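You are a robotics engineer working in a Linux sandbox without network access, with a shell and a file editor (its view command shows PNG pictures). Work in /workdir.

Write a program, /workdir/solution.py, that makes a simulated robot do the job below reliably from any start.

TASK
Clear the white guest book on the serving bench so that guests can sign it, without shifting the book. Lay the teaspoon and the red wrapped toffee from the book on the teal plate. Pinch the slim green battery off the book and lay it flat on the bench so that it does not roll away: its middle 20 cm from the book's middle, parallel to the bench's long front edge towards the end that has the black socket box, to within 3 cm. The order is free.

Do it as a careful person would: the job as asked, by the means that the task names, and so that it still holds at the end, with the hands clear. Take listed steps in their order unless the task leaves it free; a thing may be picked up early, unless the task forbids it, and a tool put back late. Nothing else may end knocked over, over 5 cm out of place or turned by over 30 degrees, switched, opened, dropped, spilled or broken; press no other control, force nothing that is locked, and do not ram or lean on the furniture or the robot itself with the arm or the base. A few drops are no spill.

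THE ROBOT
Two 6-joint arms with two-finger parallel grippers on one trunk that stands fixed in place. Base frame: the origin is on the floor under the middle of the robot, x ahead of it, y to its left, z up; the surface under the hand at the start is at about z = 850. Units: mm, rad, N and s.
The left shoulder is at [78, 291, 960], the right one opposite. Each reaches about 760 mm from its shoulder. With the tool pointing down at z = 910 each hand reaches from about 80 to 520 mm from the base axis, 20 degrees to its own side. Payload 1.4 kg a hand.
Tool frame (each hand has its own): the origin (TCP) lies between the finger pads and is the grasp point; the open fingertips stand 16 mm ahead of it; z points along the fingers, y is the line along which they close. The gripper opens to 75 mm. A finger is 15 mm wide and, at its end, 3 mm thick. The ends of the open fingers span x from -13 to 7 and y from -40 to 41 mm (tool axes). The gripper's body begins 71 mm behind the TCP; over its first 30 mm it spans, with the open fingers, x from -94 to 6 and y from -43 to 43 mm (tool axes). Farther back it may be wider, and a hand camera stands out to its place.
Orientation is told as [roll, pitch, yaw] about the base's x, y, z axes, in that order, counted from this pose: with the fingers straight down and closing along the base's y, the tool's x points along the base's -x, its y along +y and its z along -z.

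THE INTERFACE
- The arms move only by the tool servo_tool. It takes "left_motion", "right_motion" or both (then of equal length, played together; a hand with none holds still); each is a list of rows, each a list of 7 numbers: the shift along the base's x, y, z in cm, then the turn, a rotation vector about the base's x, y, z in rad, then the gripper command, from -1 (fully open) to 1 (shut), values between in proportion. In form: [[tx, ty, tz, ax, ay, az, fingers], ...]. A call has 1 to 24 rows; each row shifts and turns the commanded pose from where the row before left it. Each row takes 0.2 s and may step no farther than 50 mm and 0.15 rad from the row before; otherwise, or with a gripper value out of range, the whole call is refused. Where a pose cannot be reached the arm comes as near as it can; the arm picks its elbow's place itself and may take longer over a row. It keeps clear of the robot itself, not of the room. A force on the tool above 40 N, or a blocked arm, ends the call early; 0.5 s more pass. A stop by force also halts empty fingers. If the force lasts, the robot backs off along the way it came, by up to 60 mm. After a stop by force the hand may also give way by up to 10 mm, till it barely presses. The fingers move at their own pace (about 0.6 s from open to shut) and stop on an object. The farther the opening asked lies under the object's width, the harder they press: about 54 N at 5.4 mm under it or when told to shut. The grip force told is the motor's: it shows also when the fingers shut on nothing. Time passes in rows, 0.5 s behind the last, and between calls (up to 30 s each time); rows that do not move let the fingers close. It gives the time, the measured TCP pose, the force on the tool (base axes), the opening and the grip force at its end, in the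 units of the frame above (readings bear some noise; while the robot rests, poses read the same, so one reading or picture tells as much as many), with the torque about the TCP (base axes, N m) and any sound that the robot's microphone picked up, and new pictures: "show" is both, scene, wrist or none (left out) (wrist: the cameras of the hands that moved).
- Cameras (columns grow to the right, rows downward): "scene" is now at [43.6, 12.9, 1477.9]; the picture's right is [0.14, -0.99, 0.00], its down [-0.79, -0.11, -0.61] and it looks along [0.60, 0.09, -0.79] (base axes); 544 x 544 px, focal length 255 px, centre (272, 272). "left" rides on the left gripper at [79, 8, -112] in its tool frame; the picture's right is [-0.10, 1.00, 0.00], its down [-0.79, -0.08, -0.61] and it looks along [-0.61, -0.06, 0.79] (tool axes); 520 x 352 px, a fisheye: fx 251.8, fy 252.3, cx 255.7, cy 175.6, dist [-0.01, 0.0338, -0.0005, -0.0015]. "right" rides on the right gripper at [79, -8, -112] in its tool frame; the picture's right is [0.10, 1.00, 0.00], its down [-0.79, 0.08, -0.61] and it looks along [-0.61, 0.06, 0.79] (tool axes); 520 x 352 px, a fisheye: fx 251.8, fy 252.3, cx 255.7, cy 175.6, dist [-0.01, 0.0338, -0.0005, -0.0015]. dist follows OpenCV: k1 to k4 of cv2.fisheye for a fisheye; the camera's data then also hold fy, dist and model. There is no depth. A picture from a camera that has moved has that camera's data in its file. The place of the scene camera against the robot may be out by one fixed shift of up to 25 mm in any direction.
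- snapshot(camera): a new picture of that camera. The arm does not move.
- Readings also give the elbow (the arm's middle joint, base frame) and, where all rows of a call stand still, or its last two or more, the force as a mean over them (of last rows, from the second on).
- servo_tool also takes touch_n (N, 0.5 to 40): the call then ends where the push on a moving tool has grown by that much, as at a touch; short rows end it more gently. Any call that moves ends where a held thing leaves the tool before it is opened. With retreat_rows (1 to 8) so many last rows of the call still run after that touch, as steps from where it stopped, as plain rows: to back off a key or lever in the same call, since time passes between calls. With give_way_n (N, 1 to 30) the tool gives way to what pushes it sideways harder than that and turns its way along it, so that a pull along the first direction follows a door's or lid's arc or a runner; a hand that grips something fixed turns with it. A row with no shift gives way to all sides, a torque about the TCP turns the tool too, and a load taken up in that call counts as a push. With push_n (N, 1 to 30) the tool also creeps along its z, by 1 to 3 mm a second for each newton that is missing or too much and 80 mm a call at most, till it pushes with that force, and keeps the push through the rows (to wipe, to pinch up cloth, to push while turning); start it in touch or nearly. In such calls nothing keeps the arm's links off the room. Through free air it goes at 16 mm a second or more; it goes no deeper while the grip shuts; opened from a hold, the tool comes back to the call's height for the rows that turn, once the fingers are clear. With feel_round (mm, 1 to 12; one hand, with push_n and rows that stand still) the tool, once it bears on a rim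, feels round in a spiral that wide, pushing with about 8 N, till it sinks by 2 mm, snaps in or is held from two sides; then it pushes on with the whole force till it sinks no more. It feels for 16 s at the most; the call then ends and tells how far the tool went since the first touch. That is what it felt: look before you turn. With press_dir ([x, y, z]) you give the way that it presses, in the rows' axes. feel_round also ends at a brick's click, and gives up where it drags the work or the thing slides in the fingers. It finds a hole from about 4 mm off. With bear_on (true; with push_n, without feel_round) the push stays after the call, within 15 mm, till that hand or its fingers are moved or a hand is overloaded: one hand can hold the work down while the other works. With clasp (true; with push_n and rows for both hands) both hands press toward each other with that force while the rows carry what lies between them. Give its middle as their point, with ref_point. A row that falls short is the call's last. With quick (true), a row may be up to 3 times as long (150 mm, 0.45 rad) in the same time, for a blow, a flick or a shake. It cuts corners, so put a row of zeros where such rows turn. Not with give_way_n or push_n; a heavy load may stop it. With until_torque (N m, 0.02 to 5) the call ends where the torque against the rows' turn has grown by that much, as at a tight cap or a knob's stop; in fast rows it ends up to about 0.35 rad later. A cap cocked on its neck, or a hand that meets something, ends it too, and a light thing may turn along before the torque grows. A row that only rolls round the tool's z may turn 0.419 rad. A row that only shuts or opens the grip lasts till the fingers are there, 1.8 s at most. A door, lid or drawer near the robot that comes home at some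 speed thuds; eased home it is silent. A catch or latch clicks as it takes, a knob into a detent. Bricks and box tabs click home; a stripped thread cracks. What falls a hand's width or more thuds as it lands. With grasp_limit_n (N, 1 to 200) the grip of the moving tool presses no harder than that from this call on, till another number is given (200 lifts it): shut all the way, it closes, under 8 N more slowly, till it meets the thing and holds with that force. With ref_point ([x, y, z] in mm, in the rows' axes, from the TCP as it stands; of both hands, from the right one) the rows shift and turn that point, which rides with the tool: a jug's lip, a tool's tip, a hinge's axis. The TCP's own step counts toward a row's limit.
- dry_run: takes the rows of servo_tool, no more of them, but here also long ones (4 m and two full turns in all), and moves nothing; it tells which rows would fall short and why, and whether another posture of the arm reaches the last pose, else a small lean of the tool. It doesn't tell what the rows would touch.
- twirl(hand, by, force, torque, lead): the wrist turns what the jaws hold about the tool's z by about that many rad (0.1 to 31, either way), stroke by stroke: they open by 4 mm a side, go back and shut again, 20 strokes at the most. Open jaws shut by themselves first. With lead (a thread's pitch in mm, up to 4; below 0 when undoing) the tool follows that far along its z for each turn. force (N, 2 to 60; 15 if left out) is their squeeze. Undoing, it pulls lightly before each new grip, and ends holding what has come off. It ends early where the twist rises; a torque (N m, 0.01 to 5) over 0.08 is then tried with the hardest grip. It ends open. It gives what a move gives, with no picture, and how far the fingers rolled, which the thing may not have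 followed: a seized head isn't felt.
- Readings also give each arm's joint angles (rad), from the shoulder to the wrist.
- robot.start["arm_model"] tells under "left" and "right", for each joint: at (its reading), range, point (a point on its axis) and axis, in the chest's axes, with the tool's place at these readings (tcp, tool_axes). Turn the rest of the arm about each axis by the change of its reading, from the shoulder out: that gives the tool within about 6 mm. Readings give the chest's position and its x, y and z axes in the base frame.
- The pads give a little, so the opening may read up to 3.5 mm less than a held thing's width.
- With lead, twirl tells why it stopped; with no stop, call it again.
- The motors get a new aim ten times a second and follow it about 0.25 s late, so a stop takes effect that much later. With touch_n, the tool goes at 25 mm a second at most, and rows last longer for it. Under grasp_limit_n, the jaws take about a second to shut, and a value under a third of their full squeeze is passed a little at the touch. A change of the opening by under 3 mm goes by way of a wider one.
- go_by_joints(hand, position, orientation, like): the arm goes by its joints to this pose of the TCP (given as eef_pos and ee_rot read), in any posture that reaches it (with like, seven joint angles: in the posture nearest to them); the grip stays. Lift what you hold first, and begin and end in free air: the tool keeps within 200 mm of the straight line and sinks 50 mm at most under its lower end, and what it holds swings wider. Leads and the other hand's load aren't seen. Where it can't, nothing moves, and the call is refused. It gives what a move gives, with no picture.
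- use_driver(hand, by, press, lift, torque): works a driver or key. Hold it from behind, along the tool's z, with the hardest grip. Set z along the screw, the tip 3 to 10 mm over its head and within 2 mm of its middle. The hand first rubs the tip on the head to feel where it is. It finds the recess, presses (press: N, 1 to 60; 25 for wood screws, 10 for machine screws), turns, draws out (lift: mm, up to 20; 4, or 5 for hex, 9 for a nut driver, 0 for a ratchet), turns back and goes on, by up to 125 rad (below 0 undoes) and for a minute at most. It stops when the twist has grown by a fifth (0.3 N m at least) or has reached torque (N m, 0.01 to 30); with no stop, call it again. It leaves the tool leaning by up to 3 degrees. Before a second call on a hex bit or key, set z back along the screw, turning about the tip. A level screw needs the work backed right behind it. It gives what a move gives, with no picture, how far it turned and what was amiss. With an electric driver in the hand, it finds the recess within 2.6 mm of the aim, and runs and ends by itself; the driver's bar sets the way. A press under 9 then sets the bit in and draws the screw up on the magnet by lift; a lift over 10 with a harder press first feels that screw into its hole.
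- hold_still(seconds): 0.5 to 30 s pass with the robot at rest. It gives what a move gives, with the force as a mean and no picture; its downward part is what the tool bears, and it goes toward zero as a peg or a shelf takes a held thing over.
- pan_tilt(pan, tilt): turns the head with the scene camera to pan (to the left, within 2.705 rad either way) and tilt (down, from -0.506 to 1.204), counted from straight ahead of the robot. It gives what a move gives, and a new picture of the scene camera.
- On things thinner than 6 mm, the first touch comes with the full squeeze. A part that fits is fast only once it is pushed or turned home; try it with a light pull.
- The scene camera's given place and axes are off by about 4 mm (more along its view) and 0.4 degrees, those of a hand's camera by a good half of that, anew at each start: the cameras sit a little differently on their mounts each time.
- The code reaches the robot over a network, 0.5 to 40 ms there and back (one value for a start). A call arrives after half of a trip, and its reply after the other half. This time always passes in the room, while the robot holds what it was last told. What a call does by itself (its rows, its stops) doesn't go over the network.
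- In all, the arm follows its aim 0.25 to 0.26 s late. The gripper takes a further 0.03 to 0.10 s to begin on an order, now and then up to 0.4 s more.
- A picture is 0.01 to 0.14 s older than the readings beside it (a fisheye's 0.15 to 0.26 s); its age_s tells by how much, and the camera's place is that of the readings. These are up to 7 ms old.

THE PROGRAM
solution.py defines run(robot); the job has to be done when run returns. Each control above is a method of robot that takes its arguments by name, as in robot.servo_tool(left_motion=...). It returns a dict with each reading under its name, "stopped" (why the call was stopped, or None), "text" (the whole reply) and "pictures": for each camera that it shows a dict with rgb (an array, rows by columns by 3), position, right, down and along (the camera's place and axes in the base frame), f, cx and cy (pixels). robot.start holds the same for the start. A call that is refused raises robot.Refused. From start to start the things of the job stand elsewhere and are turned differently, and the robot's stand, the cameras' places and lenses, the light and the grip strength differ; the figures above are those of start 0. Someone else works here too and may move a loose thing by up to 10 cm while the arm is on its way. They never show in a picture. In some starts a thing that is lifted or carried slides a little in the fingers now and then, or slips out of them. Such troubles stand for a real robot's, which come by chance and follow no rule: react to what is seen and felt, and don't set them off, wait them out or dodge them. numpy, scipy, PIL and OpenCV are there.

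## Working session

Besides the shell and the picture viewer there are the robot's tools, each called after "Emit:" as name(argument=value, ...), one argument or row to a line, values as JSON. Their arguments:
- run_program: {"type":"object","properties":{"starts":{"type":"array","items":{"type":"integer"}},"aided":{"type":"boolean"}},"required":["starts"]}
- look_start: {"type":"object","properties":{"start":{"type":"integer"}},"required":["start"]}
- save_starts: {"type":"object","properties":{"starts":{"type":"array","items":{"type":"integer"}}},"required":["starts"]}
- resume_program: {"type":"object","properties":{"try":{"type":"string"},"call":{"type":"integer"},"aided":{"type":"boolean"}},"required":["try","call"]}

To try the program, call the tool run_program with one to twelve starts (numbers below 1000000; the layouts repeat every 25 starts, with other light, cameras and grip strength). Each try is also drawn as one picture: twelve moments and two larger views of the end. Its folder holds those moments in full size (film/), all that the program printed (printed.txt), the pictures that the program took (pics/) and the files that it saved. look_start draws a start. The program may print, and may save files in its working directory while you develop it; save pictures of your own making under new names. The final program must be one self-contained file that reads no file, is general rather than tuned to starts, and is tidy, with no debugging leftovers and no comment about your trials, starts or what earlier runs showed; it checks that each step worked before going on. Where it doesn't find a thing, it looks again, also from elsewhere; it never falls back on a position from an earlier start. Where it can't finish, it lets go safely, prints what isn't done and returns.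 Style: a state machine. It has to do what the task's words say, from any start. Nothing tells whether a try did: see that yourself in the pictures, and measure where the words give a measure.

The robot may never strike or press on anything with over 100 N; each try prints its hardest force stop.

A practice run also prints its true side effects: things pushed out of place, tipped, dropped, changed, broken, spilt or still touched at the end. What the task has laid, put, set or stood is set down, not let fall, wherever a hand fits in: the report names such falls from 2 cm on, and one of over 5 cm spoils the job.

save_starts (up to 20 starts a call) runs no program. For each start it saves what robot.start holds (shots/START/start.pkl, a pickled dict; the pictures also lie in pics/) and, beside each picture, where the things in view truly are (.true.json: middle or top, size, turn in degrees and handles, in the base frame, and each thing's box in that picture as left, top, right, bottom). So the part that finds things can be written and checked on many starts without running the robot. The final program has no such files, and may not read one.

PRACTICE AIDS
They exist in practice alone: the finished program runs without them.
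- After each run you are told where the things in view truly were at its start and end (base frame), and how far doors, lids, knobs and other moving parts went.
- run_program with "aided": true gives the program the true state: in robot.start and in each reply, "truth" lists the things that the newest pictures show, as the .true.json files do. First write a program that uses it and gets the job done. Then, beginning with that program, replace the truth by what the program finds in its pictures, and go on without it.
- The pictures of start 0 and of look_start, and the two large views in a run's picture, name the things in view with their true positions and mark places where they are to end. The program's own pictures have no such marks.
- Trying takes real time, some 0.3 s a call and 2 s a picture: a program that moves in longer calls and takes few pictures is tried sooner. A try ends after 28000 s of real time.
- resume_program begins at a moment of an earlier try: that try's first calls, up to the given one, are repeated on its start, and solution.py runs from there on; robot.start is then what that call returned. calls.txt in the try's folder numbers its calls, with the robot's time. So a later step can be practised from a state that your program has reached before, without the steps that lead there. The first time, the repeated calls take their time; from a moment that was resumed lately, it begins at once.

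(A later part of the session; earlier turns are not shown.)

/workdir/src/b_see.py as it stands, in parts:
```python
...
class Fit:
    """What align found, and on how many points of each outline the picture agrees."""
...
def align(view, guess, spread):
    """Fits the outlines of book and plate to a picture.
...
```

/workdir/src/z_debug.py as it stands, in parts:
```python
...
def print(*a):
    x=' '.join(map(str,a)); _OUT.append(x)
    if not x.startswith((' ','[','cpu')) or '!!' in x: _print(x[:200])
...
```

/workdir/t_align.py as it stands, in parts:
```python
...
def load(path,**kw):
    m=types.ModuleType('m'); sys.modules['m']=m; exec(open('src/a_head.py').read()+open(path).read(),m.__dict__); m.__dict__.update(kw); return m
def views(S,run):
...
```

```bash
cd /workdir; cat > /tmp/dbg.py <<'E'
import sys; sys.path.insert(0,'/workdir')
from t_align import *
S=load('src/b_see.py')
for e,v,T,side,rep in views(S,'runs/017_start9'):
    if side=='left' and e['n']<200:
        g=e['guess'].copy(); g[:6]=0; g[9:]=g[6:8]+[-36,244]; fits=[]
        for p in (-.2,-.15,-.1,-.05,0):
          for r in (-.05,0,.05):
            g[3:5]=r,p; fits.append(S.align(v,g,np.array([10]*3+[.05]*3+[.01,.01,1e-4,6,6])))
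        f=max(fits,key=S.Fit.support); print(e['n'],rep['left_eef_pos'],rep['left_ee_rot'],rep['left_joint angles'],f.state[:3].round(1),np.degrees(f.state[3:6]).round(1),f.on_book,f.on_plate)
E
python3 /tmp/dbg.py
```

```text
41 [559.4, 14.6, 918.7] [0.007, -0.572, 0.0] [0.571, 1.056, 0.0, 0.525, 1.066, 1.874, 0.496] [36.6 -1.7 -9.5] [ -6.7 -15.7  -5.1] 35 16
48 [555.2, 16.3, 942.1] [0.078, -0.672, -0.063] [0.602, 0.904, 0.0, 0.754, 0.92, 1.967, 0.45] [-6.8 -8.1 10. ] [-4.5 -2.6 -2. ] 61 27
55 [547.5, 18.8, 950.5] [0.041, -0.593, -0.047] [0.585, 0.979, 0.0, 0.55, 1.108, 1.899, 0.466] [11.3 -8.9  1. ] [-4.1 -5.1 -1.9] 39 26
69 [544.8, 17.1, 956.5] [0.098, -0.628, -0.062] [0.609, 0.963, 0.0, 0.565, 1.105, 1.967, 0.473] [-4.8 -9.2 13.1] [-5.2 -3.2 -2.2] 60 28
83 [542.2, 14.6, 963.0] [0.082, -0.663, -0.072] [0.618, 0.878, 0.0, 0.712, 1.002, 1.97, 0.461] [-5.7 -8.9  9.6] [-4.6 -2.4 -2.1] 62 27
97 [534.6, 14.7, 966.6] [0.087, -0.609, -0.072] [0.62, 0.951, 0.0, 0.541, 1.155, 1.953, 0.478] [-5.4 -9.3 12.7] [-5.2 -3.3 -2. ] 65 29
99 [665.7, 125.8, 962.1] [0.173, -0.81, -0.342] [0.323, 0.991, 0.0, 0.606, 0.733, 1.73, -0.014] [ 1.3 -5.4  6.4] [-3.4 -1.9 -3.1] 26 0
113 [522.5, -40.5, 967.9] [0.12, -0.766, -0.148] [0.745, 0.883, 0.0, 0.728, 0.92, 2.079, 0.48] [ -7.7 -10.8  10. ] [-4.5 -1.9 -2.2] 63 23
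115 [483.7, -26.5, 951.0] [0.106, -0.557, -0.224] [0.731, 0.848, 0.0, 0.778, 1.065, 1.927, 0.456] [ -6.6 -12.5   7.8] [-5.  -1.8 -1.9] 90 33
117 [489.7, -16.5, 923.5] [0.056, -0.637, -0.017] [0.726, 0.766, 0.0, 1.049, 0.848, 2.014, 0.618] [ -7.2 -11.8   8.9] [-4.9 -1.7 -2. ] 88 39
126 [494.0, -21.8, 897.2] [0.038, -0.653, -0.007] [0.728, 0.785, 0.0, 1.127, 0.733, 2.016, 0.62] [ -6.8 -10.2   9.3] [-4.9 -1.7 -2. ] 86 38
130 [493.6, -23.5, 893.3] [0.035, -0.655, -0.002] [0.731, 0.789, 0.0, 1.138, 0.716, 2.016, 0.625] [-5.8 -9.3  9.4] [-4.9 -1.7 -1.9] 85 38
136 [497.5, -25.2, 889.2] [0.039, -0.651, -0.002] [0.728, 0.815, 0.0, 1.107, 0.726, 2.016, 0.625] [-7.  -9.9  9.3] [-4.9 -1.7 -2. ] 84 36
152 [531.4, -74.3, 926.3] [0.119, -0.937, 0.038] [0.829, 1.025, 0.0, 0.698, 0.791, 2.328, 0.67] [-9.2 -9.6  7.4] [-4.5 -1.1 -2.1] 68 27
154 [512.8, -45.4, 910.3] [0.114, -0.854, 0.209] [0.813, 1.037, 0.0, 0.675, 1.009, 2.344, 0.901] [-8.7 -9.   4.2] [-5.1 -0.8 -2. ] 93 45
161 [508.3, -42.8, 890.6] [0.131, -0.845, 0.199] [0.815, 1.018, 0.0, 0.784, 0.937, 2.344, 0.908] [-7.6 -9.1  4.1] [-5.  -0.5 -1.6] 81 47
164 [463.4, -51.1, 921.6] [0.115, -0.883, 0.136] [0.895, 0.794, 0.0, 1.087, 0.822, 2.372, 0.897] [-8.4 -9.8  5.1] [-4.9 -0.3 -1.4] 94 52
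166 [465.8, -47.5, 932.6] [0.049, -0.536, 0.155] [0.789, 1.07, 0.0, 0.408, 1.368, 2.028, 0.888] [ 1.3 17.5 23.7] [-8.2 -4.4 -1.5] 43 46
168 [465.7, -31.2, 945.5] [0.039, -0.581, 0.194] [0.777, 0.895, 0.0, 0.703, 1.222, 2.065, 0.899] [ -5.4  -4.1 -11. ] [-3.4  1.  -1.6] 62 61
170 [522.0, -38.7, 946.7] [0.145, -0.585, -0.597] [0.682, 0.946, 0.0, 0.641, 0.983, 1.763, 0.073] [-7.9 -9.5 10.5] [-4.6 -2.5 -2.1] 75 0
172 [510.4, -15.2, 933.6] [0.122, -0.599, -0.159] [0.695, 0.894, 0.0, 0.777, 0.998, 1.972, 0.475] [-5.3 -8.6  8.2] [-4.8 -1.9 -1.8] 88 33
174 [511.2, -22.5, 922.4] [0.07, -0.579, -0.045] [0.696, 0.965, 0.0, 0.679, 1.059, 1.969, 0.583] [-5.4 -7.4  7.5] [-5.  -2.  -1.7] 88 34
182 [510.5, -26.4, 896.6] [0.07, -0.578, -0.045] [0.702, 0.96, 0.0, 0.789, 0.958, 1.969, 0.588] [-4.9 -7.9  7.9] [-5.  -1.7 -1.7] 85 34
192 [512.1, -27.2, 891.6] [0.068, -0.578, -0.044] [0.702, 0.97, 0.0, 0.792, 0.944, 1.969, 0.588] [-5.6 -8.3  8. ] [-4.9 -1.8 -1.7] 83 33
```

```bash
cd /workdir; for k in 3 8 10 12; do echo == $k; grep -v -e shift -e move runs/017_start$k/trace.txt | awk '/plan teaspoon/{exit} {print}' | grep -e 'survey' -e look -e 'sight' -e touch -e 'plan b' | sed -e 's/| t[eo][af][^|]*//g' | tail -n 7 | cut -c1-230; done
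```

```text
== 3
    look 37 [3.1, 7.9, -1.8] [-2.2, 0.9, 2.1] plate [-58.9, 237.7] 71 16 
    sight bat [522.9, 4.2] -2.1 z861 s0.56 (true [525.0, 4.0, 868.0] 0 tilt 13) 
    look 48 [2.0, 8.4, -1.9] [-2.2, 0.8, 2.2] plate [-58.9, 237.7] 66 16 
    sight bat [523.1, 3.7] 0.1 z861 s0.44 (true [525.0, 4.0, 868.0] 0 tilt 13) 
    look 52 [0.7, 11.3, -0.7] [-1.8, 0.8, 2.3] plate [-58.9, 237.7] 51 0 
      touch True z-expected [5.2, 2.2, 3.8] [3.9, 3.6, 3.7, 3.6, 3.5, 3.4, 3.0, 3.2, 3.8]
    survey book [526.0, 74.6] edge 0.5 154.4 bat [533.0, -136.0] -0.5 z850 s0.00 (true [535.0, -136.0, 857.0] 0 tilt 13) 
== 8
    look 17 [-8.4, -7.4, 5.5] [4.3, -1.5, -1.2] plate [-15.5, 249.0] 54 22 
    sight bat [498.0, -108.6] 179.6 z861 s0.46 (true [482.0, -109.0, 868.0] 0 tilt 0) 
    look 19 [-8.5, -7.6, 5.6] [4.3, -1.5, -1.2] plate [-15.3, 249.1] 53 22 
    sight bat [496.7, -108.5] -179.4 z861 s0.46 (true [482.0, -109.0, 868.0] 0 tilt 0) 
    look 23 [-5.9, -11.1, 7.4] [4.0, -2.8, -1.0] plate [-15.3, 249.1] 50 0 
      touch True z-expected [0.9, 0.4, -0.4] [10.2, 6.5, 3.0, 2.3, 0.7, -0.4, -0.6, -0.6, -0.4]
    survey book [477.2, -61.1] edge 0.5 162.6 bat [467.3, -249.3] 0.6 z850 s0.00 (true [470.0, -248.0, 857.0] 0 tilt 13) 
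== 10
    look 12 [6.3, -7.1, 0.0] [0.3, 0.2, -0.9] plate [-43.3, 250.1] 56 15 
    sight bat [496.2, 24.0] -2.9 z861 s0.72 (true [498.0, 23.0, 868.0] -3 tilt 144) 
    look 17 [6.0, -6.7, 0.1] [0.2, 0.2, -0.8] plate [-43.3, 250.1] 52 14 
    sight bat [495.7, 23.8] -2.9 z861 s0.61 (true [498.0, 23.0, 868.0] -3 tilt 144) 
    look 21 [3.9, -10.8, 6.8] [1.2, 1.6, 0.6] plate [-43.3, 250.1] 51 0 
      touch True z-expected [7.2, 2.0, 5.1] [5.6, 5.6, 5.9, 5.1, 4.9, 4.8, 4.3, 4.3, 5.1]
    survey book [485.0, 21.6] edge 0.5 157.8 bat [489.1, -165.4] -3.2 z850 s0.00 (true [490.0, -165.0, 857.0] -4 tilt 141) 
== 12
    look 10 [-13.3, 3.0, 1.0] [-0.6, 0.2, 1.5] plate [-57.7, 255.4] 70 17 
    sight bat [468.1, -30.9] -0.6 z861 s0.62 (true [470.0, -31.0, 868.0] 0 tilt 0) 
    look 15 [-13.0, 2.7, 0.9] [-0.7, 0.2, 1.4] plate [-57.7, 255.4] 70 14 
    sight bat [468.1, -30.8] -1.8 z861 s0.56 (true [470.0, -31.0, 868.0] 0 tilt 0) 
    look 19 [-14.4, 4.2, 2.0] [-0.5, -0.4, 1.2] plate [-57.7, 255.4] 56 0 
      touch True z-expected [-0.0, 0.4, -2.8] [5.6, 4.1, 1.5, -0.3, -1.2, -2.9, -3.0, -3.0, -2.8]
    survey book [458.9, 32.6] edge 0.0 150.0 bat [468.0, -181.4] -0.2 z850 s0.00 (true [474.0, -181.0, 857.0] 1 tilt 90) 
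```

```bash
cd /workdir && ls && wc -l src/*.py && cat build.sh && cat src/a_head.py
```

```text
build.sh
fing.py
fing2.py
fo.py
jan.py
jan2.py
jan3.py
jan4.py
jan5.py
kin.py
mont.py
ov.py
pics
plot.py
probe_head.py
runs
shots
so.py
solution.py
src
start0
summ.py
t_align.py
t_fit.py
t_m2.py
t_mount.py
t_plan.py
t_roll.py
t_scene.py
t_score.py
tl.py
vis0.py
  167 src/a_head.py
  393 src/b_see.py
  209 src/c_arm.py
  168 src/d_plan.py
  291 src/e_job.py
   28 src/x_spoon.py
   20 src/x_sysid.py
   70 src/z_debug.py
 1346 total
#!/bin/bash
cd /workdir; cat src/a_head.py src/b_see.py src/c_arm.py src/d_plan.py src/e_job.py > solution.py
for f in "$@"; do cat src/$f.py >> solution.py; done
python3 -c "import solution" && wc -l solution.py
"""Clear the guest book: teaspoon and toffee onto the plate, battery onto the bench.

The head camera maps the bench. Each hand camera then finds its own true pose from the
outlines of book and plate, which takes out the sag and play of the arm, and guides the
pinch. Things are carried low and set down by touch. Units: mm, rad, N.
"""
from dataclasses import dataclass, replace
from enum import Enum, auto
from operator import itemgetter

import cv2
import numpy as np
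from scipy.ndimage import map_coordinates
from scipy.optimize import least_squares
from scipy.spatial.transform import Rotation

BENCH_Z = 850.0
BOOK_SIZE = np.array([155.0, 205.0])
BOOK_Z = BENCH_Z + 11
PLATE_RADIUS = 99.5
PLATE_FLAT_RADIUS = 63.0
PLATE_FLOOR_Z = BENCH_Z + 6
PLATE_RIM_Z = BENCH_Z + 20
BATTERY_OFFSET = 200.0
SOCKET_SIDE = -1        # the socket box is fixed at the bench's right end, seen from its front

FULL_GAP = 75.0
TOOL_DOWN = np.diag([-1.0, 1.0, -1.0])
UP = np.array([0.0, 0.0, 1.0])
# Sections of a finger from its tip back: tool z, least and greatest tool x, thickness.
FINGER = np.array([[16.7, -8, 7, 2.7], [-13, -26, 6.5, 8.6], [-50, -52, 6.5, 22], [-66, -66, 6.5, 27]])


@dataclass(frozen=True, eq=False)
class Kind:
    """A thing as a row of stations: place along it, half width, middle height, half height."""
    name: str
    stations: np.ndarray
    coloured_from: int      # the first station of the part that has the thing's colour
    feet: tuple             # the two places along it on which it rests
    pinches: tuple          # places along it to pinch at, the best first
    least_gap: float        # the fingers read less than this when they hold nothing
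    least_score: float      # a poorer match with a picture isn't the thing


SPOON = Kind("teaspoon", np.array([
    [-70, 2, 3, 1], [-66, 4.6, 2.5, 1], [-52, 4.7, 1.5, 1], [-19, 3, 7, 1], [12, 1.8, 12.5, 1],
    [22, 2, 12.5, 1], [26, 7, 11.5, 1], [35, 12.5, 11, 1], [46, 14.5, 10.5, 1], [58, 12, 10, 1],
    [66, 7, 10, 1], [70, 1, 10, 1]]), 0, (-55, 46), (10, 4, -2, -10, -19, -28, 44), 1.2, 0.3)
TOFFEE = Kind("toffee", np.array([
    [-15, 5, 6, 4], [-10, 2.5, 6, 2], [-8, 7.5, 6, 6], [8, 7.5, 6, 6], [10, 2.5, 6, 2],
    [15, 5, 6, 4]]), 0, (-7, 7), (0, -4, 4), 4.0, 0.17)
BATTERY = Kind("battery", np.array([
    [-25, 7.2, 7.2, 7.2], [-11, 7.2, 7.2, 7.2], [25, 7.2, 7.2, 7.2]]), 1, (-20, 20),
    (0, -6, 6, -12, 12, -18, 18), 6.0, 0.17)
KINDS = (BATTERY, SPOON, TOFFEE)


def heading(angle):
    return np.array([np.cos(angle), np.sin(angle)])


def turn2(angle):
    return np.array([[np.cos(angle), -np.sin(angle)], [np.sin(angle), np.cos(angle)]])


def wrap(angle, period=2 * np.pi):
    return (angle + period / 2) % period - period / 2


def rotation(vector):
    return cv2.Rodrigues(np.asarray(vector, float))[0]


def rotation_vector(matrix):
    return Rotation.from_matrix(matrix).as_rotvec()


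def tool_axes(tilt, yaw):
    """Fingers closing level, leaning forward by tilt in the direction yaw."""
    return rotation(yaw * UP) @ rotation([0, -tilt, 0]) @ TOOL_DOWN


def at_height(xy, z):
    xy = np.asarray(xy, float)
    return np.concatenate([xy, np.broadcast_to(z, xy.shape[:-1])[..., None]], -1)


def ramp(value, low, high):
    return np.clip((value - low) / (high - low), 0, 1)


def distance(a, b):
    return np.linalg.norm(np.subtract(a, b), axis=-1)


@dataclass
class Thing:
    kind: Kind
    xy: np.ndarray
    yaw: float
    z: float                # the height of what it lies on, under its middle
    slope: float = 0.0      # how that rises along it
    roll: float = 0.0       # how far it has rolled to its left from lying flat at xy

    def point(self, along):
        return self.xy + np.multiply.outer(along, heading(self.yaw))

    def ground(self, along):
        return self.z + self.slope * np.asarray(along)


class Layout:
    """What is known of the bench top."""

    def __init__(self, book, book_yaw, plate):
        self.book, self.book_yaw, self.plate = book, book_yaw, plate
        self.edge_yaw = None        # the direction square to the front edge, into the bench
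        self.edge_offset = None
        self.things = {}

    def outside_book(self, xy):
        """How far the points lie outside the book's outline; below 0 inside."""
        return (np.abs((xy - self.book) @ turn2(self.book_yaw)) - BOOK_SIZE / 2).max(-1)

    def behind_edge(self, xy):
        return xy @ heading(self.edge_yaw) - self.edge_offset

    def surface(self, xy):
        """The height of bench, book or plate at the points."""
        radius = distance(xy, self.plate)
        dish = np.interp(radius, [PLATE_FLAT_RADIUS, PLATE_RADIUS], [PLATE_FLOOR_Z, PLATE_RIM_Z])
        rest = np.where(self.outside_book(xy) < 0, BOOK_Z, BENCH_Z)
        return np.where(radius < PLATE_RADIUS, dish, rest)

    def laid(self, kind, xy, yaw):
        """A thing as it would rest at this place."""
        thing = Thing(kind, xy, yaw, float(self.surface(xy)))
        if kind is SPOON:
            thing.slope, thing.z = np.polyfit(kind.feet, self.surface(thing.point(kind.feet)), 1)
        return thing

    def top(self, xy, leave_out):
        """The height of whatever stands at the points, but for the thing of one kind."""
        height = self.surface(xy)
        for thing in self.things.values():
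            if thing.kind is not leave_out:
                along, wide, middle, high = thing.kind.stations.T
                local = (xy - thing.xy) @ turn2(thing.yaw)
                s = local[..., 0]
                inside = np.abs(local[..., 1]) < np.interp(s, along, wide, -1, -1)
                tall = thing.ground(s) + np.interp(s, along, middle + high)
                height = np.where(inside, np.maximum(height, tall), height)
        return height

    def battery_goal(self):
        return self.book + BATTERY_OFFSET * heading(self.edge_yaw + SOCKET_SIDE * np.pi / 2)

    def in_place(self, kind):
        thing = self.things.get(kind)
        if thing is None:
            return False
        if kind is BATTERY:
            return distance(thing.xy, self.battery_goal()) < 20
        return distance(thing.point(kind.feet), self.plate).max() < PLATE_FLAT_RADIUS + 8
```

```bash
cd /workdir && cat src/b_see.py
```

```text
# ---------------------------------------------------------------- seeing

class View:
    """A picture whose camera pose can be corrected by a shift and a turn about a pivot."""

    def __init__(self, picture, pivot=None):
        self.picture = picture
        self.rgb = picture["rgb"].astype(np.float32)
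        self.read_origin = np.array(picture["position"], float)
        self.read_axes = np.array([picture[k] for k in ("right", "down", "along")], float).T
        self.pivot = self.read_origin.copy() if pivot is None else pivot
        self.clear = np.ones(self.rgb.shape[:2], np.float32)
        self.correct(np.zeros(6))

    def correct(self, error):
        turn = rotation(error[3:6])
        self.origin = self.pivot + error[:3] + turn @ (self.read_origin - self.pivot)
        self.axes = turn @ self.read_axes

    def pixels(self, in_camera):
        pic = self.picture
        x, y, z = np.moveaxis(in_camera, -1, 0)
        if pic.get("model") == "fisheye":
            radius = np.hypot(x, y) + 1e-9
            angle = np.minimum(np.arctan2(radius, z), 1.5)
            scale = angle * np.polyval([*pic["dist"][::-1], 1], angle ** 2) / radius
        else:
            scale = 1 / np.maximum(z, 1e-3)
        return np.stack([pic["cx"] - 0.5 + pic["f"] * scale * x,
                         pic["cy"] - 0.5 + pic.get("fy", pic["f"]) * scale * y], -1)

    def project(self, points):
        return self.pixels((points - self.origin) @ self.axes)


class HandView(View):
    """A hand camera's picture, with the gripper masked out."""

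    def __init__(self, picture, tcp, tool, gap, mount, mount_axes):
        super().__init__(picture, tcp)
        self.gap, self.mount, self.mount_axes = gap, mount, mount_axes
        self.read_origin, self.read_axes = tcp + tool @ mount, tool @ mount_axes
        self.correct(np.zeros(6))
        rows, columns = np.indices(self.clear.shape)
        hidden = np.hypot(columns - picture["cx"], rows - picture["cy"]) > 1.04 * picture["f"]
        hidden = (hidden | (rows > picture["cy"] + 0.25 * picture["f"])).astype(np.uint8)
        for side in (-1, 1):
            fill_sections(hidden, self.tool_pixels(self.finger(side)))
        self.clear = 1 - cv2.dilate(hidden, np.ones((9, 9), np.uint8)).astype(np.float32)

    def tool_pixels(self, points, shift=0):
        return self.pixels((points - self.mount - shift) @ self.mount_axes)

    def finger(self, side):
        return np.array([[[x, side * (self.gap / 2 + y), z] for x in (far, near) for y in (0, thick)]
                         for z, far, near, thick in FINGER])

    def fitted_mount(self):
        """Where the camera truly sits on the hand, told by the fingertips' outlines, or None."""
        points, tangents, insides = [], [], []
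        for side in (-1, 1):
            (far, _, inner, outer), (_, _, _, outer_back) = self.finger(side)[:2]
            for first, last, parts in ((inner, far, np.linspace(0.15, 0.4, 3)),
                                       (outer, outer_back, np.linspace(0.1, 0.7, 8)),
                                       (inner, outer, [0.4, 0.5, 0.6])):
                points += [first + part * (last - first) for part in parts]
                tangents += [(last - first) / distance(last, first)] * len(parts)
                insides += [(inner + outer_back) / 2] * len(parts)
        points, tangents, insides = map(np.array, (points, tangents, insides))
        darkness, shift = -np.log(self.rgb.mean(2) + 60), np.zeros(3)
        for reach in (6, 3, 2):
            pixels = self.tool_pixels(points, shift)
            outward = image_normals(self.tool_pixels(points + tangents, shift) - pixels,
                                    pixels - self.tool_pixels(insides, shift))
            found, drop = find_edges([(darkness, pixels)], outward, reach)

            def misses(shift):
                return ((self.tool_pixels(points, shift) - found) * outward).sum(1)

            shift = least_squares(lambda shift: np.r_[softened(misses(shift)[drop > 0.2] / (reach / 5)),
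                                                      shift / 2], shift).x
        agrees = (drop > 0.2) & (np.abs(misses(shift)) < 1)
        return self.mount + shift if agrees.reshape(2, -1).mean(1).min() > 0.8 else None


def image_normals(tangents, outward):
    normals = tangents[:, ::-1] * [1, -1] / (distance(tangents, 0)[:, None] + 1e-9)
    return normals * np.sign((normals * outward).sum(1))[:, None]


def find_edges(layers, outward, reach):
    """Where images drop most along each normal, and by how much; 0 where they are hidden.

    Each layer is an image and the pixels of an edge expected in it; all are matched together.
    Returns the pixels of the first layer's edge.
    """
    steps, pixels = np.arange(-reach - 1.5, reach + 1.51, 0.25), layers[0][1]
    profile = sum(map_coordinates(image, (starts[:, None] + steps[:, None] * outward[:, None]).T[::-1],
                                  order=1, cval=np.nan).T for image, starts in layers)
    drop = np.nan_to_num(profile[:, :-12] - profile[:, 12:])
    near_peak = np.abs(np.arange(drop.shape[1]) - drop.argmax(1)[:, None]) <= 6
    weight = np.maximum(drop - 0.7 * drop.max(1, keepdims=True), 0) * near_peak + 1e-9
    found = pixels + ((weight @ steps[6:-6]) / weight.sum(1))[:, None] * outward
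    return found, drop.max(1) * np.isfinite(profile[:, np.abs(steps) <= 3.5]).all(1)


def softened(misses):
    """Residuals in which outliers count little."""
    return np.sign(misses) * np.sqrt(np.log1p(misses ** 2))


def fill_sections(image, sections, value=1):
    """Draws the body spanned by each pair of neighbouring sections, given in pixels."""
    fixed = np.round(np.clip(sections, -4000, 4000) * 16).astype(np.int32)
    for first, second in zip(fixed, fixed[1:]):
        cv2.fillConvexPoly(image, cv2.convexHull(np.vstack([first, second])), value, cv2.LINE_8, 4)


class TopView:
    """A picture redrawn as seen from straight above, on a level plane."""

    def __init__(self, view, middle, half_size, z, step):
        self.view, self.z, self.step = view, z, step
        self.corner = np.subtract(middle, half_size)
        counts = (2 * np.broadcast_to(half_size, 2) / step).astype(int) + 1
        self.xy = self.corner + step * np.stack(np.meshgrid(*map(np.arange, counts)), -1)
        pixels = view.project(at_height(self.xy, z)).astype(np.float32)
        self.rgb = cv2.remap(view.rgb, pixels, None, cv2.INTER_LINEAR)
        self.clear = (cv2.remap(view.clear, pixels, None, cv2.INTER_LINEAR) > 0.99).astype(np.float32)

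    def cells(self, points):
        """Where points of any height show in the top."""
        rays = points - self.view.origin
        hits = self.view.origin + rays * (self.z - self.view.origin[2]) / np.minimum(rays[..., 2:], -1)
        return (hits[..., :2] - self.corner) / self.step

    def whiteness(self):
        red, green, blue = np.moveaxis(self.rgb + 5, -1, 0)
        return (ramp(blue / red, 0.68, 0.85) * ramp(green / red, 1.4, 1.25)
                * ramp(np.minimum(red, green), 55, 90))

    def tealness(self):
        red, green, blue = np.moveaxis(self.rgb + 5, -1, 0)
        return ramp(np.minimum(green, blue) / red, 1.25, 1.5) * ramp(green, 35, 60)

    def likeness(self, kind):
        """From 0 to 1, how far each cell stands out from its ground in a thing's colour."""
        red, green, blue = np.moveaxis(self.rgb, -1, 0)
        if kind is TOFFEE:
            return self.standing_out((red - green) / (red + green + 10), 0.55)
        if kind is BATTERY:
            other = np.maximum(red, blue)
            return self.standing_out((green - other) / (green + other + 10), 0.2)
        bright = self.rgb.max(2)
        ground = -self.ground(-bright)
        dark = np.clip((ground - bright) / (0.7 * ground + 10), 0, 1)
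        greyness = (red - green) / (red + green + 10)
        on_teal = self.ground(greyness)
        grey = ramp(on_teal, -0.15, -0.25) * np.clip((on_teal - greyness) / (0.75 * on_teal - 1e-3), 0, 1)
        coloured = np.maximum(ramp(greyness, 0.1, 0.5) * self.likeness(TOFFEE), self.likeness(BATTERY))
        return np.maximum(dark, grey) * ramp(coloured, 0.6, 0.35)

    def ground(self, feature):
        size = int(42 / self.step) | 1
        kernel = np.ones((size, size), np.uint8)
        smooth = cv2.blur(feature, (3, 3))
        lowest = cv2.erode(np.where(self.clear > 0, smooth, np.float32(1e3)), kernel)
        return np.minimum(cv2.dilate(np.where(lowest < 1e3, lowest, np.float32(-255)), kernel), 1)

    def standing_out(self, feature, pure):
        ground = self.ground(feature)
        return np.clip((feature - ground) / np.maximum(pure - ground, 0.6 * pure), 0, 1)

    def search(self, likeness, outline, yaws, rim, allowed=None):
        """The best place and yaw for a flat shape, filled and with an empty rim round it."""
        reach = int((np.abs(outline).max() * 1.3 + rim) / self.step)
        evidence = (likeness - 0.3) * self.clear
        rim_kernel = cv2.getStructuringElement(cv2.MORPH_ELLIPSE, (2 * int(rim / self.step) + 1,) * 2)
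        best = (-np.inf, None, None)
        for yaw in yaws:
            shape = np.zeros((2 * reach + 1,) * 2, np.uint8)
            fill_sections(shape, outline @ turn2(yaw).T / self.step + reach)
            around = cv2.dilate(shape, rim_kernel) - shape
            stamp = (shape / shape.sum() - around / around.sum()).astype(np.float32)
            score = cv2.filter2D(evidence, -1, stamp, borderType=cv2.BORDER_CONSTANT)
            if allowed is not None:
                score[~allowed] = -1
            _, peak, _, (column, row) = cv2.minMaxLoc(score)
            if peak > best[0]:
                best = (peak, self.xy[row, column].copy(), yaw)
        return best


BOOK_OUTLINE = np.array([[[-1, -1], [-1, 1]], [[1, -1], [1, 1]]]) * BOOK_SIZE / 2
CIRCLE = heading(np.linspace(0, 2 * np.pi, 72, endpoint=False)).T
PLATE_OUTLINE = PLATE_RADIUS * CIRCLE.reshape(2, -1, 2)


def landmark_edges(book, book_yaw, plate):
    """Points on the top edges of book and plate, their outward normals, and the edges' depths."""
    normals = np.repeat([[1, 0], [0, 1], [-1, 0], [0, -1]], 24, axis=0)
    spread = np.tile(np.linspace(-0.92, 0.92, 24), 4)[:, None]
    points = book + ((normals + spread * normals[:, ::-1]) * BOOK_SIZE / 2) @ turn2(book_yaw).T
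    return (np.vstack([at_height(points, BOOK_Z), at_height(plate + PLATE_RADIUS * CIRCLE, PLATE_RIM_Z)]),
            at_height(np.vstack([normals @ turn2(book_yaw).T, CIRCLE]), 0),
            np.repeat([BOOK_Z - BENCH_Z, 0], [len(points), len(CIRCLE)]))


@dataclass
class Fit:
    """What align found, and on how many points of each outline the picture agrees."""
    state: np.ndarray
    on_book: int
    on_plate: int

    def support(self):
        return self.on_book + self.on_plate


def align(view, guess, spread):
    """Fits the outlines of book and plate to a picture.

    The unknowns are the camera's error (6), the book's place and yaw (3) and the plate's
    place (2), each held to its guess within its spread.
    """
    red, green, blue = np.where(view.clear > 0, np.moveaxis(view.rgb, -1, 0), np.nan)
    blueness = blue - red

    def edges(state):
        view.correct(state)
        return landmark_edges(state[6:8], state[8], state[9:])

    state = guess
    for reach in (14, 8, 4, 3) if isinstance(view, HandView) else (5, 3):
        points, normals, depths = edges(state)
        pixels = view.project(points)
        outward = image_normals(view.project(points + np.cross(UP, normals)) - pixels,
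                                view.project(points + normals) - pixels)
        side_shown = ((view.project(points - np.outer(depths, UP)) - pixels) * outward).sum(1)
        feet = pixels + np.maximum(side_shown, 0)[:, None] * outward
        found, drop = find_edges([(green, pixels), (blueness, feet)], outward, reach)
        good = drop > 18

        def misses(change):
            points = edges(guess + change * spread)[0]
            return ((view.project(points) - found) * outward).sum(1)

        def residuals(change):
            return np.r_[softened(misses(change)[good] / max(0.6, reach / 6)), 0.7 * change]

        change = least_squares(residuals, (state - guess) / spread, max_nfev=25).x
        state = guess + change * spread
    agrees = good & (np.abs(misses(change)) < 1.3)
    return Fit(state, agrees[:-len(CIRCLE)].sum(), agrees[-len(CIRCLE):].sum())


def body_sections(thing):
    along, wide, middle, high = thing.kind.stations.T
    ring = CIRCLE[::6] * np.c_[wide, high][:, None] + np.c_[0 * middle, middle][:, None]
    across, height = np.moveaxis(ring @ turn2(thing.roll), -1, 0)
    return at_height(thing.point(along)[:, None] + np.multiply.outer(across, heading(thing.yaw + np.pi / 2)),
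                     thing.ground(along)[:, None] + height)


def fit_thing(view, guess, rolling=False):
    """Moves a thing's model until it covers its image. Returns it with a score from 0 to 1."""
    kind = guess.kind
    length = kind.stations[-1, 0]
    top = TopView(view, guess.xy, length + 45, guess.z + 6, 0.5 if isinstance(view, HandView) else 1.0)
    likeness = top.likeness(kind)
    evidence = (likeness - 0.42) * top.clear

    def placed(offset):
        return replace(guess, xy=guess.xy + turn2(guess.yaw) @ offset[:2],
                       yaw=guess.yaw + offset[2] / length, roll=guess.roll + offset[3] / 10)

    def covered(thing):
        mask, sections = np.zeros(evidence.shape, np.uint8), top.cells(body_sections(thing))
        fill_sections(mask, sections[kind.coloured_from:])
        if (view.origin[:2] - thing.xy) @ heading(thing.yaw) < 0:
            fill_sections(mask, sections[:kind.coloured_from + 1], 0)
        return mask

    def merit(offset, image):
        mask = covered(placed(offset))
        return cv2.mean(image, mask)[0] * cv2.countNonZero(mask)

    offset = np.zeros(4)
    moves = np.array([[1, 0, 0, 0], [0, 1, 0, 0], [0, 0, 1, 0], [0, 0.6, 0.6, 0], [0, 0.6, -0.6, 0],
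                      [0, -0.64, -0.62, 1]])[:6 if rolling else 5]
    for stride in (4, 2, 1, 0.5, 0.25):
        image = cv2.GaussianBlur(evidence, (0, 0), max(stride, 0.5) / top.step)
        best = merit(offset, image)
        for _ in range(6):
            trials = offset + stride * np.vstack([moves, -moves])
            merits = [merit(trial, image) for trial in trials]
            if max(merits) <= best:
                break
            best, offset = max(merits), trials[np.argmax(merits)]
    thing = placed(offset)
    mask = covered(thing)
    around = cv2.dilate(mask, np.ones((2 * int(7 / top.step) + 1,) * 2, np.uint8)) - mask
    shown, shown_around = mask * top.clear > 0, around * top.clear > 0
    if shown.sum() < 0.4 * mask.sum() + 1 or not shown_around.any():
        return thing, 0.0
    if kind is BATTERY and not isinstance(view, HandView):
        thing = point_cap_backward(top, thing, np.median(top.rgb[shown_around], axis=0))
    return thing, likeness[shown].mean() - likeness[shown_around].mean()


def point_cap_backward(top, battery, ground_colour):
    """The green part alone doesn't tell at which end the silver cap is: looks at both."""
    cap_end, green_start, green_end = BATTERY.stations[:, 0]
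    flipped = replace(battery, xy=battery.point(green_start + green_end), yaw=battery.yaw + np.pi)

    def contrast(thing):
        cap = at_height(thing.point(np.linspace(cap_end + 1, green_start - 4, 8)), thing.z + 10)
        cells = top.cells(cap).astype(np.float32)[None]
        colours = cv2.remap(top.rgb, cells, None, cv2.INTER_LINEAR)[0]
        shown = cv2.remap(top.clear, cells, None, cv2.INTER_NEAREST)[0]
        return (distance(colours, ground_colour) * shown).mean()

    return max((battery, flipped), key=contrast)


def find_thing(view, layout, kind, middle, half_size):
    """Looks for a thing on the bench top within a window. Returns the best match and its score."""
    top = TopView(view, middle, half_size, BOOK_Z + 4, 2.0)
    along, wide = kind.stations[kind.coloured_from:, :2].T
    outline = np.stack([np.c_[along, -wide], np.c_[along, wide]], 1)
    yaws = np.linspace(0, 2 * np.pi, 60, endpoint=False) if kind is SPOON else np.arange(12) * np.pi / 12
    lies_on = np.maximum(top.whiteness(), top.tealness())
    lies_on = np.maximum(lies_on, (top.rgb[..., 0] > top.rgb[..., 2] + 15) & (top.rgb[..., 1] > 45))
    shown = cv2.blur(top.clear, (25, 25))
    allowed = (cv2.blur(lies_on * top.clear, (25, 25)) > 0.55 * shown) & (layout.behind_edge(top.xy) > 0)
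    score, xy, yaw = top.search(top.likeness(kind), outline, yaws, 8, allowed)
    if score < 0.08:
        return None, 0.0
    if kind is not SPOON and kind in layout.things:
        known = layout.things[kind]
        if abs(wrap(yaw - known.yaw)) > np.pi / 2:
            xy, yaw = xy + (along[0] + along[-1]) * heading(yaw), yaw + np.pi
    return settle_thing(view, layout, layout.laid(kind, xy, yaw))


def settle_thing(view, layout, guess):
    """Fits a thing, and again as long as its new place gives it another height."""
    for _ in range(3):
        thing, score = fit_thing(view, guess)
        guess = layout.laid(thing.kind, thing.xy, thing.yaw)
        if abs(guess.z - thing.z) < 1:
            break
    return thing, score


def find_front_edge(view, layout):
    """The bench's front edge is the long, straight step from dark to bright before the book."""
    depths, spread = np.arange(-330.0, -BOOK_SIZE[0] / 2 - 8), np.linspace(-330, 330, 67)
    grid = np.stack(np.meshgrid(depths, spread, indexing="ij"), -1)
    best = (15, None, None)
    for yaw in np.radians(np.arange(-30, 30.1, 0.5)):
        pixels = view.project(at_height(layout.book + grid @ turn2(yaw).T, BENCH_Z)).astype(np.float32)
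        strip = cv2.remap(view.rgb, pixels, None, cv2.INTER_LINEAR)[..., 1]
        rise = np.minimum(strip[6:] - strip[:-6], 90).mean(1)
        if rise.max() > best[0]:
            best = (rise.max(), yaw, layout.book @ heading(yaw) + depths[rise.argmax() + 3])
    return best[1:]


def map_bench(picture):
    """Finds book, plate, front edge and things in a head picture. Returns a Layout or None."""
    view = View(picture)
    top = TopView(view, (520, 0), (300, 600), BOOK_Z, 3.0)
    book_score, book, yaw = top.search(top.whiteness(), BOOK_OUTLINE, np.radians(np.arange(-90, 90, 5)), 15)
    plate_score, plate, _ = top.search(top.tealness(), PLATE_OUTLINE, [0], 15)
    if min(book_score, plate_score) < 0.4:
        return None
    spread = np.array([0.01, 0.01, 12, 0.004, 0.004, 0.0001, 20, 20, 0.2, 20, 20])
    fit = align(view, np.r_[np.zeros(6), book, yaw, plate], spread)
    if fit.on_book < 55 or fit.on_plate < 40:
        return None
    layout = Layout(fit.state[6:8], fit.state[8], fit.state[9:])
    layout.edge_yaw, layout.edge_offset = find_front_edge(view, layout)
    if layout.edge_yaw is None:
        return None
    middle = layout.book + (130 - layout.behind_edge(layout.book)) * heading(layout.edge_yaw)
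    for kind in KINDS:
        thing, score = find_thing(view, layout, kind, middle, (210, 470))
        if score > kind.least_score:
            layout.things[kind] = thing
    return layout
```

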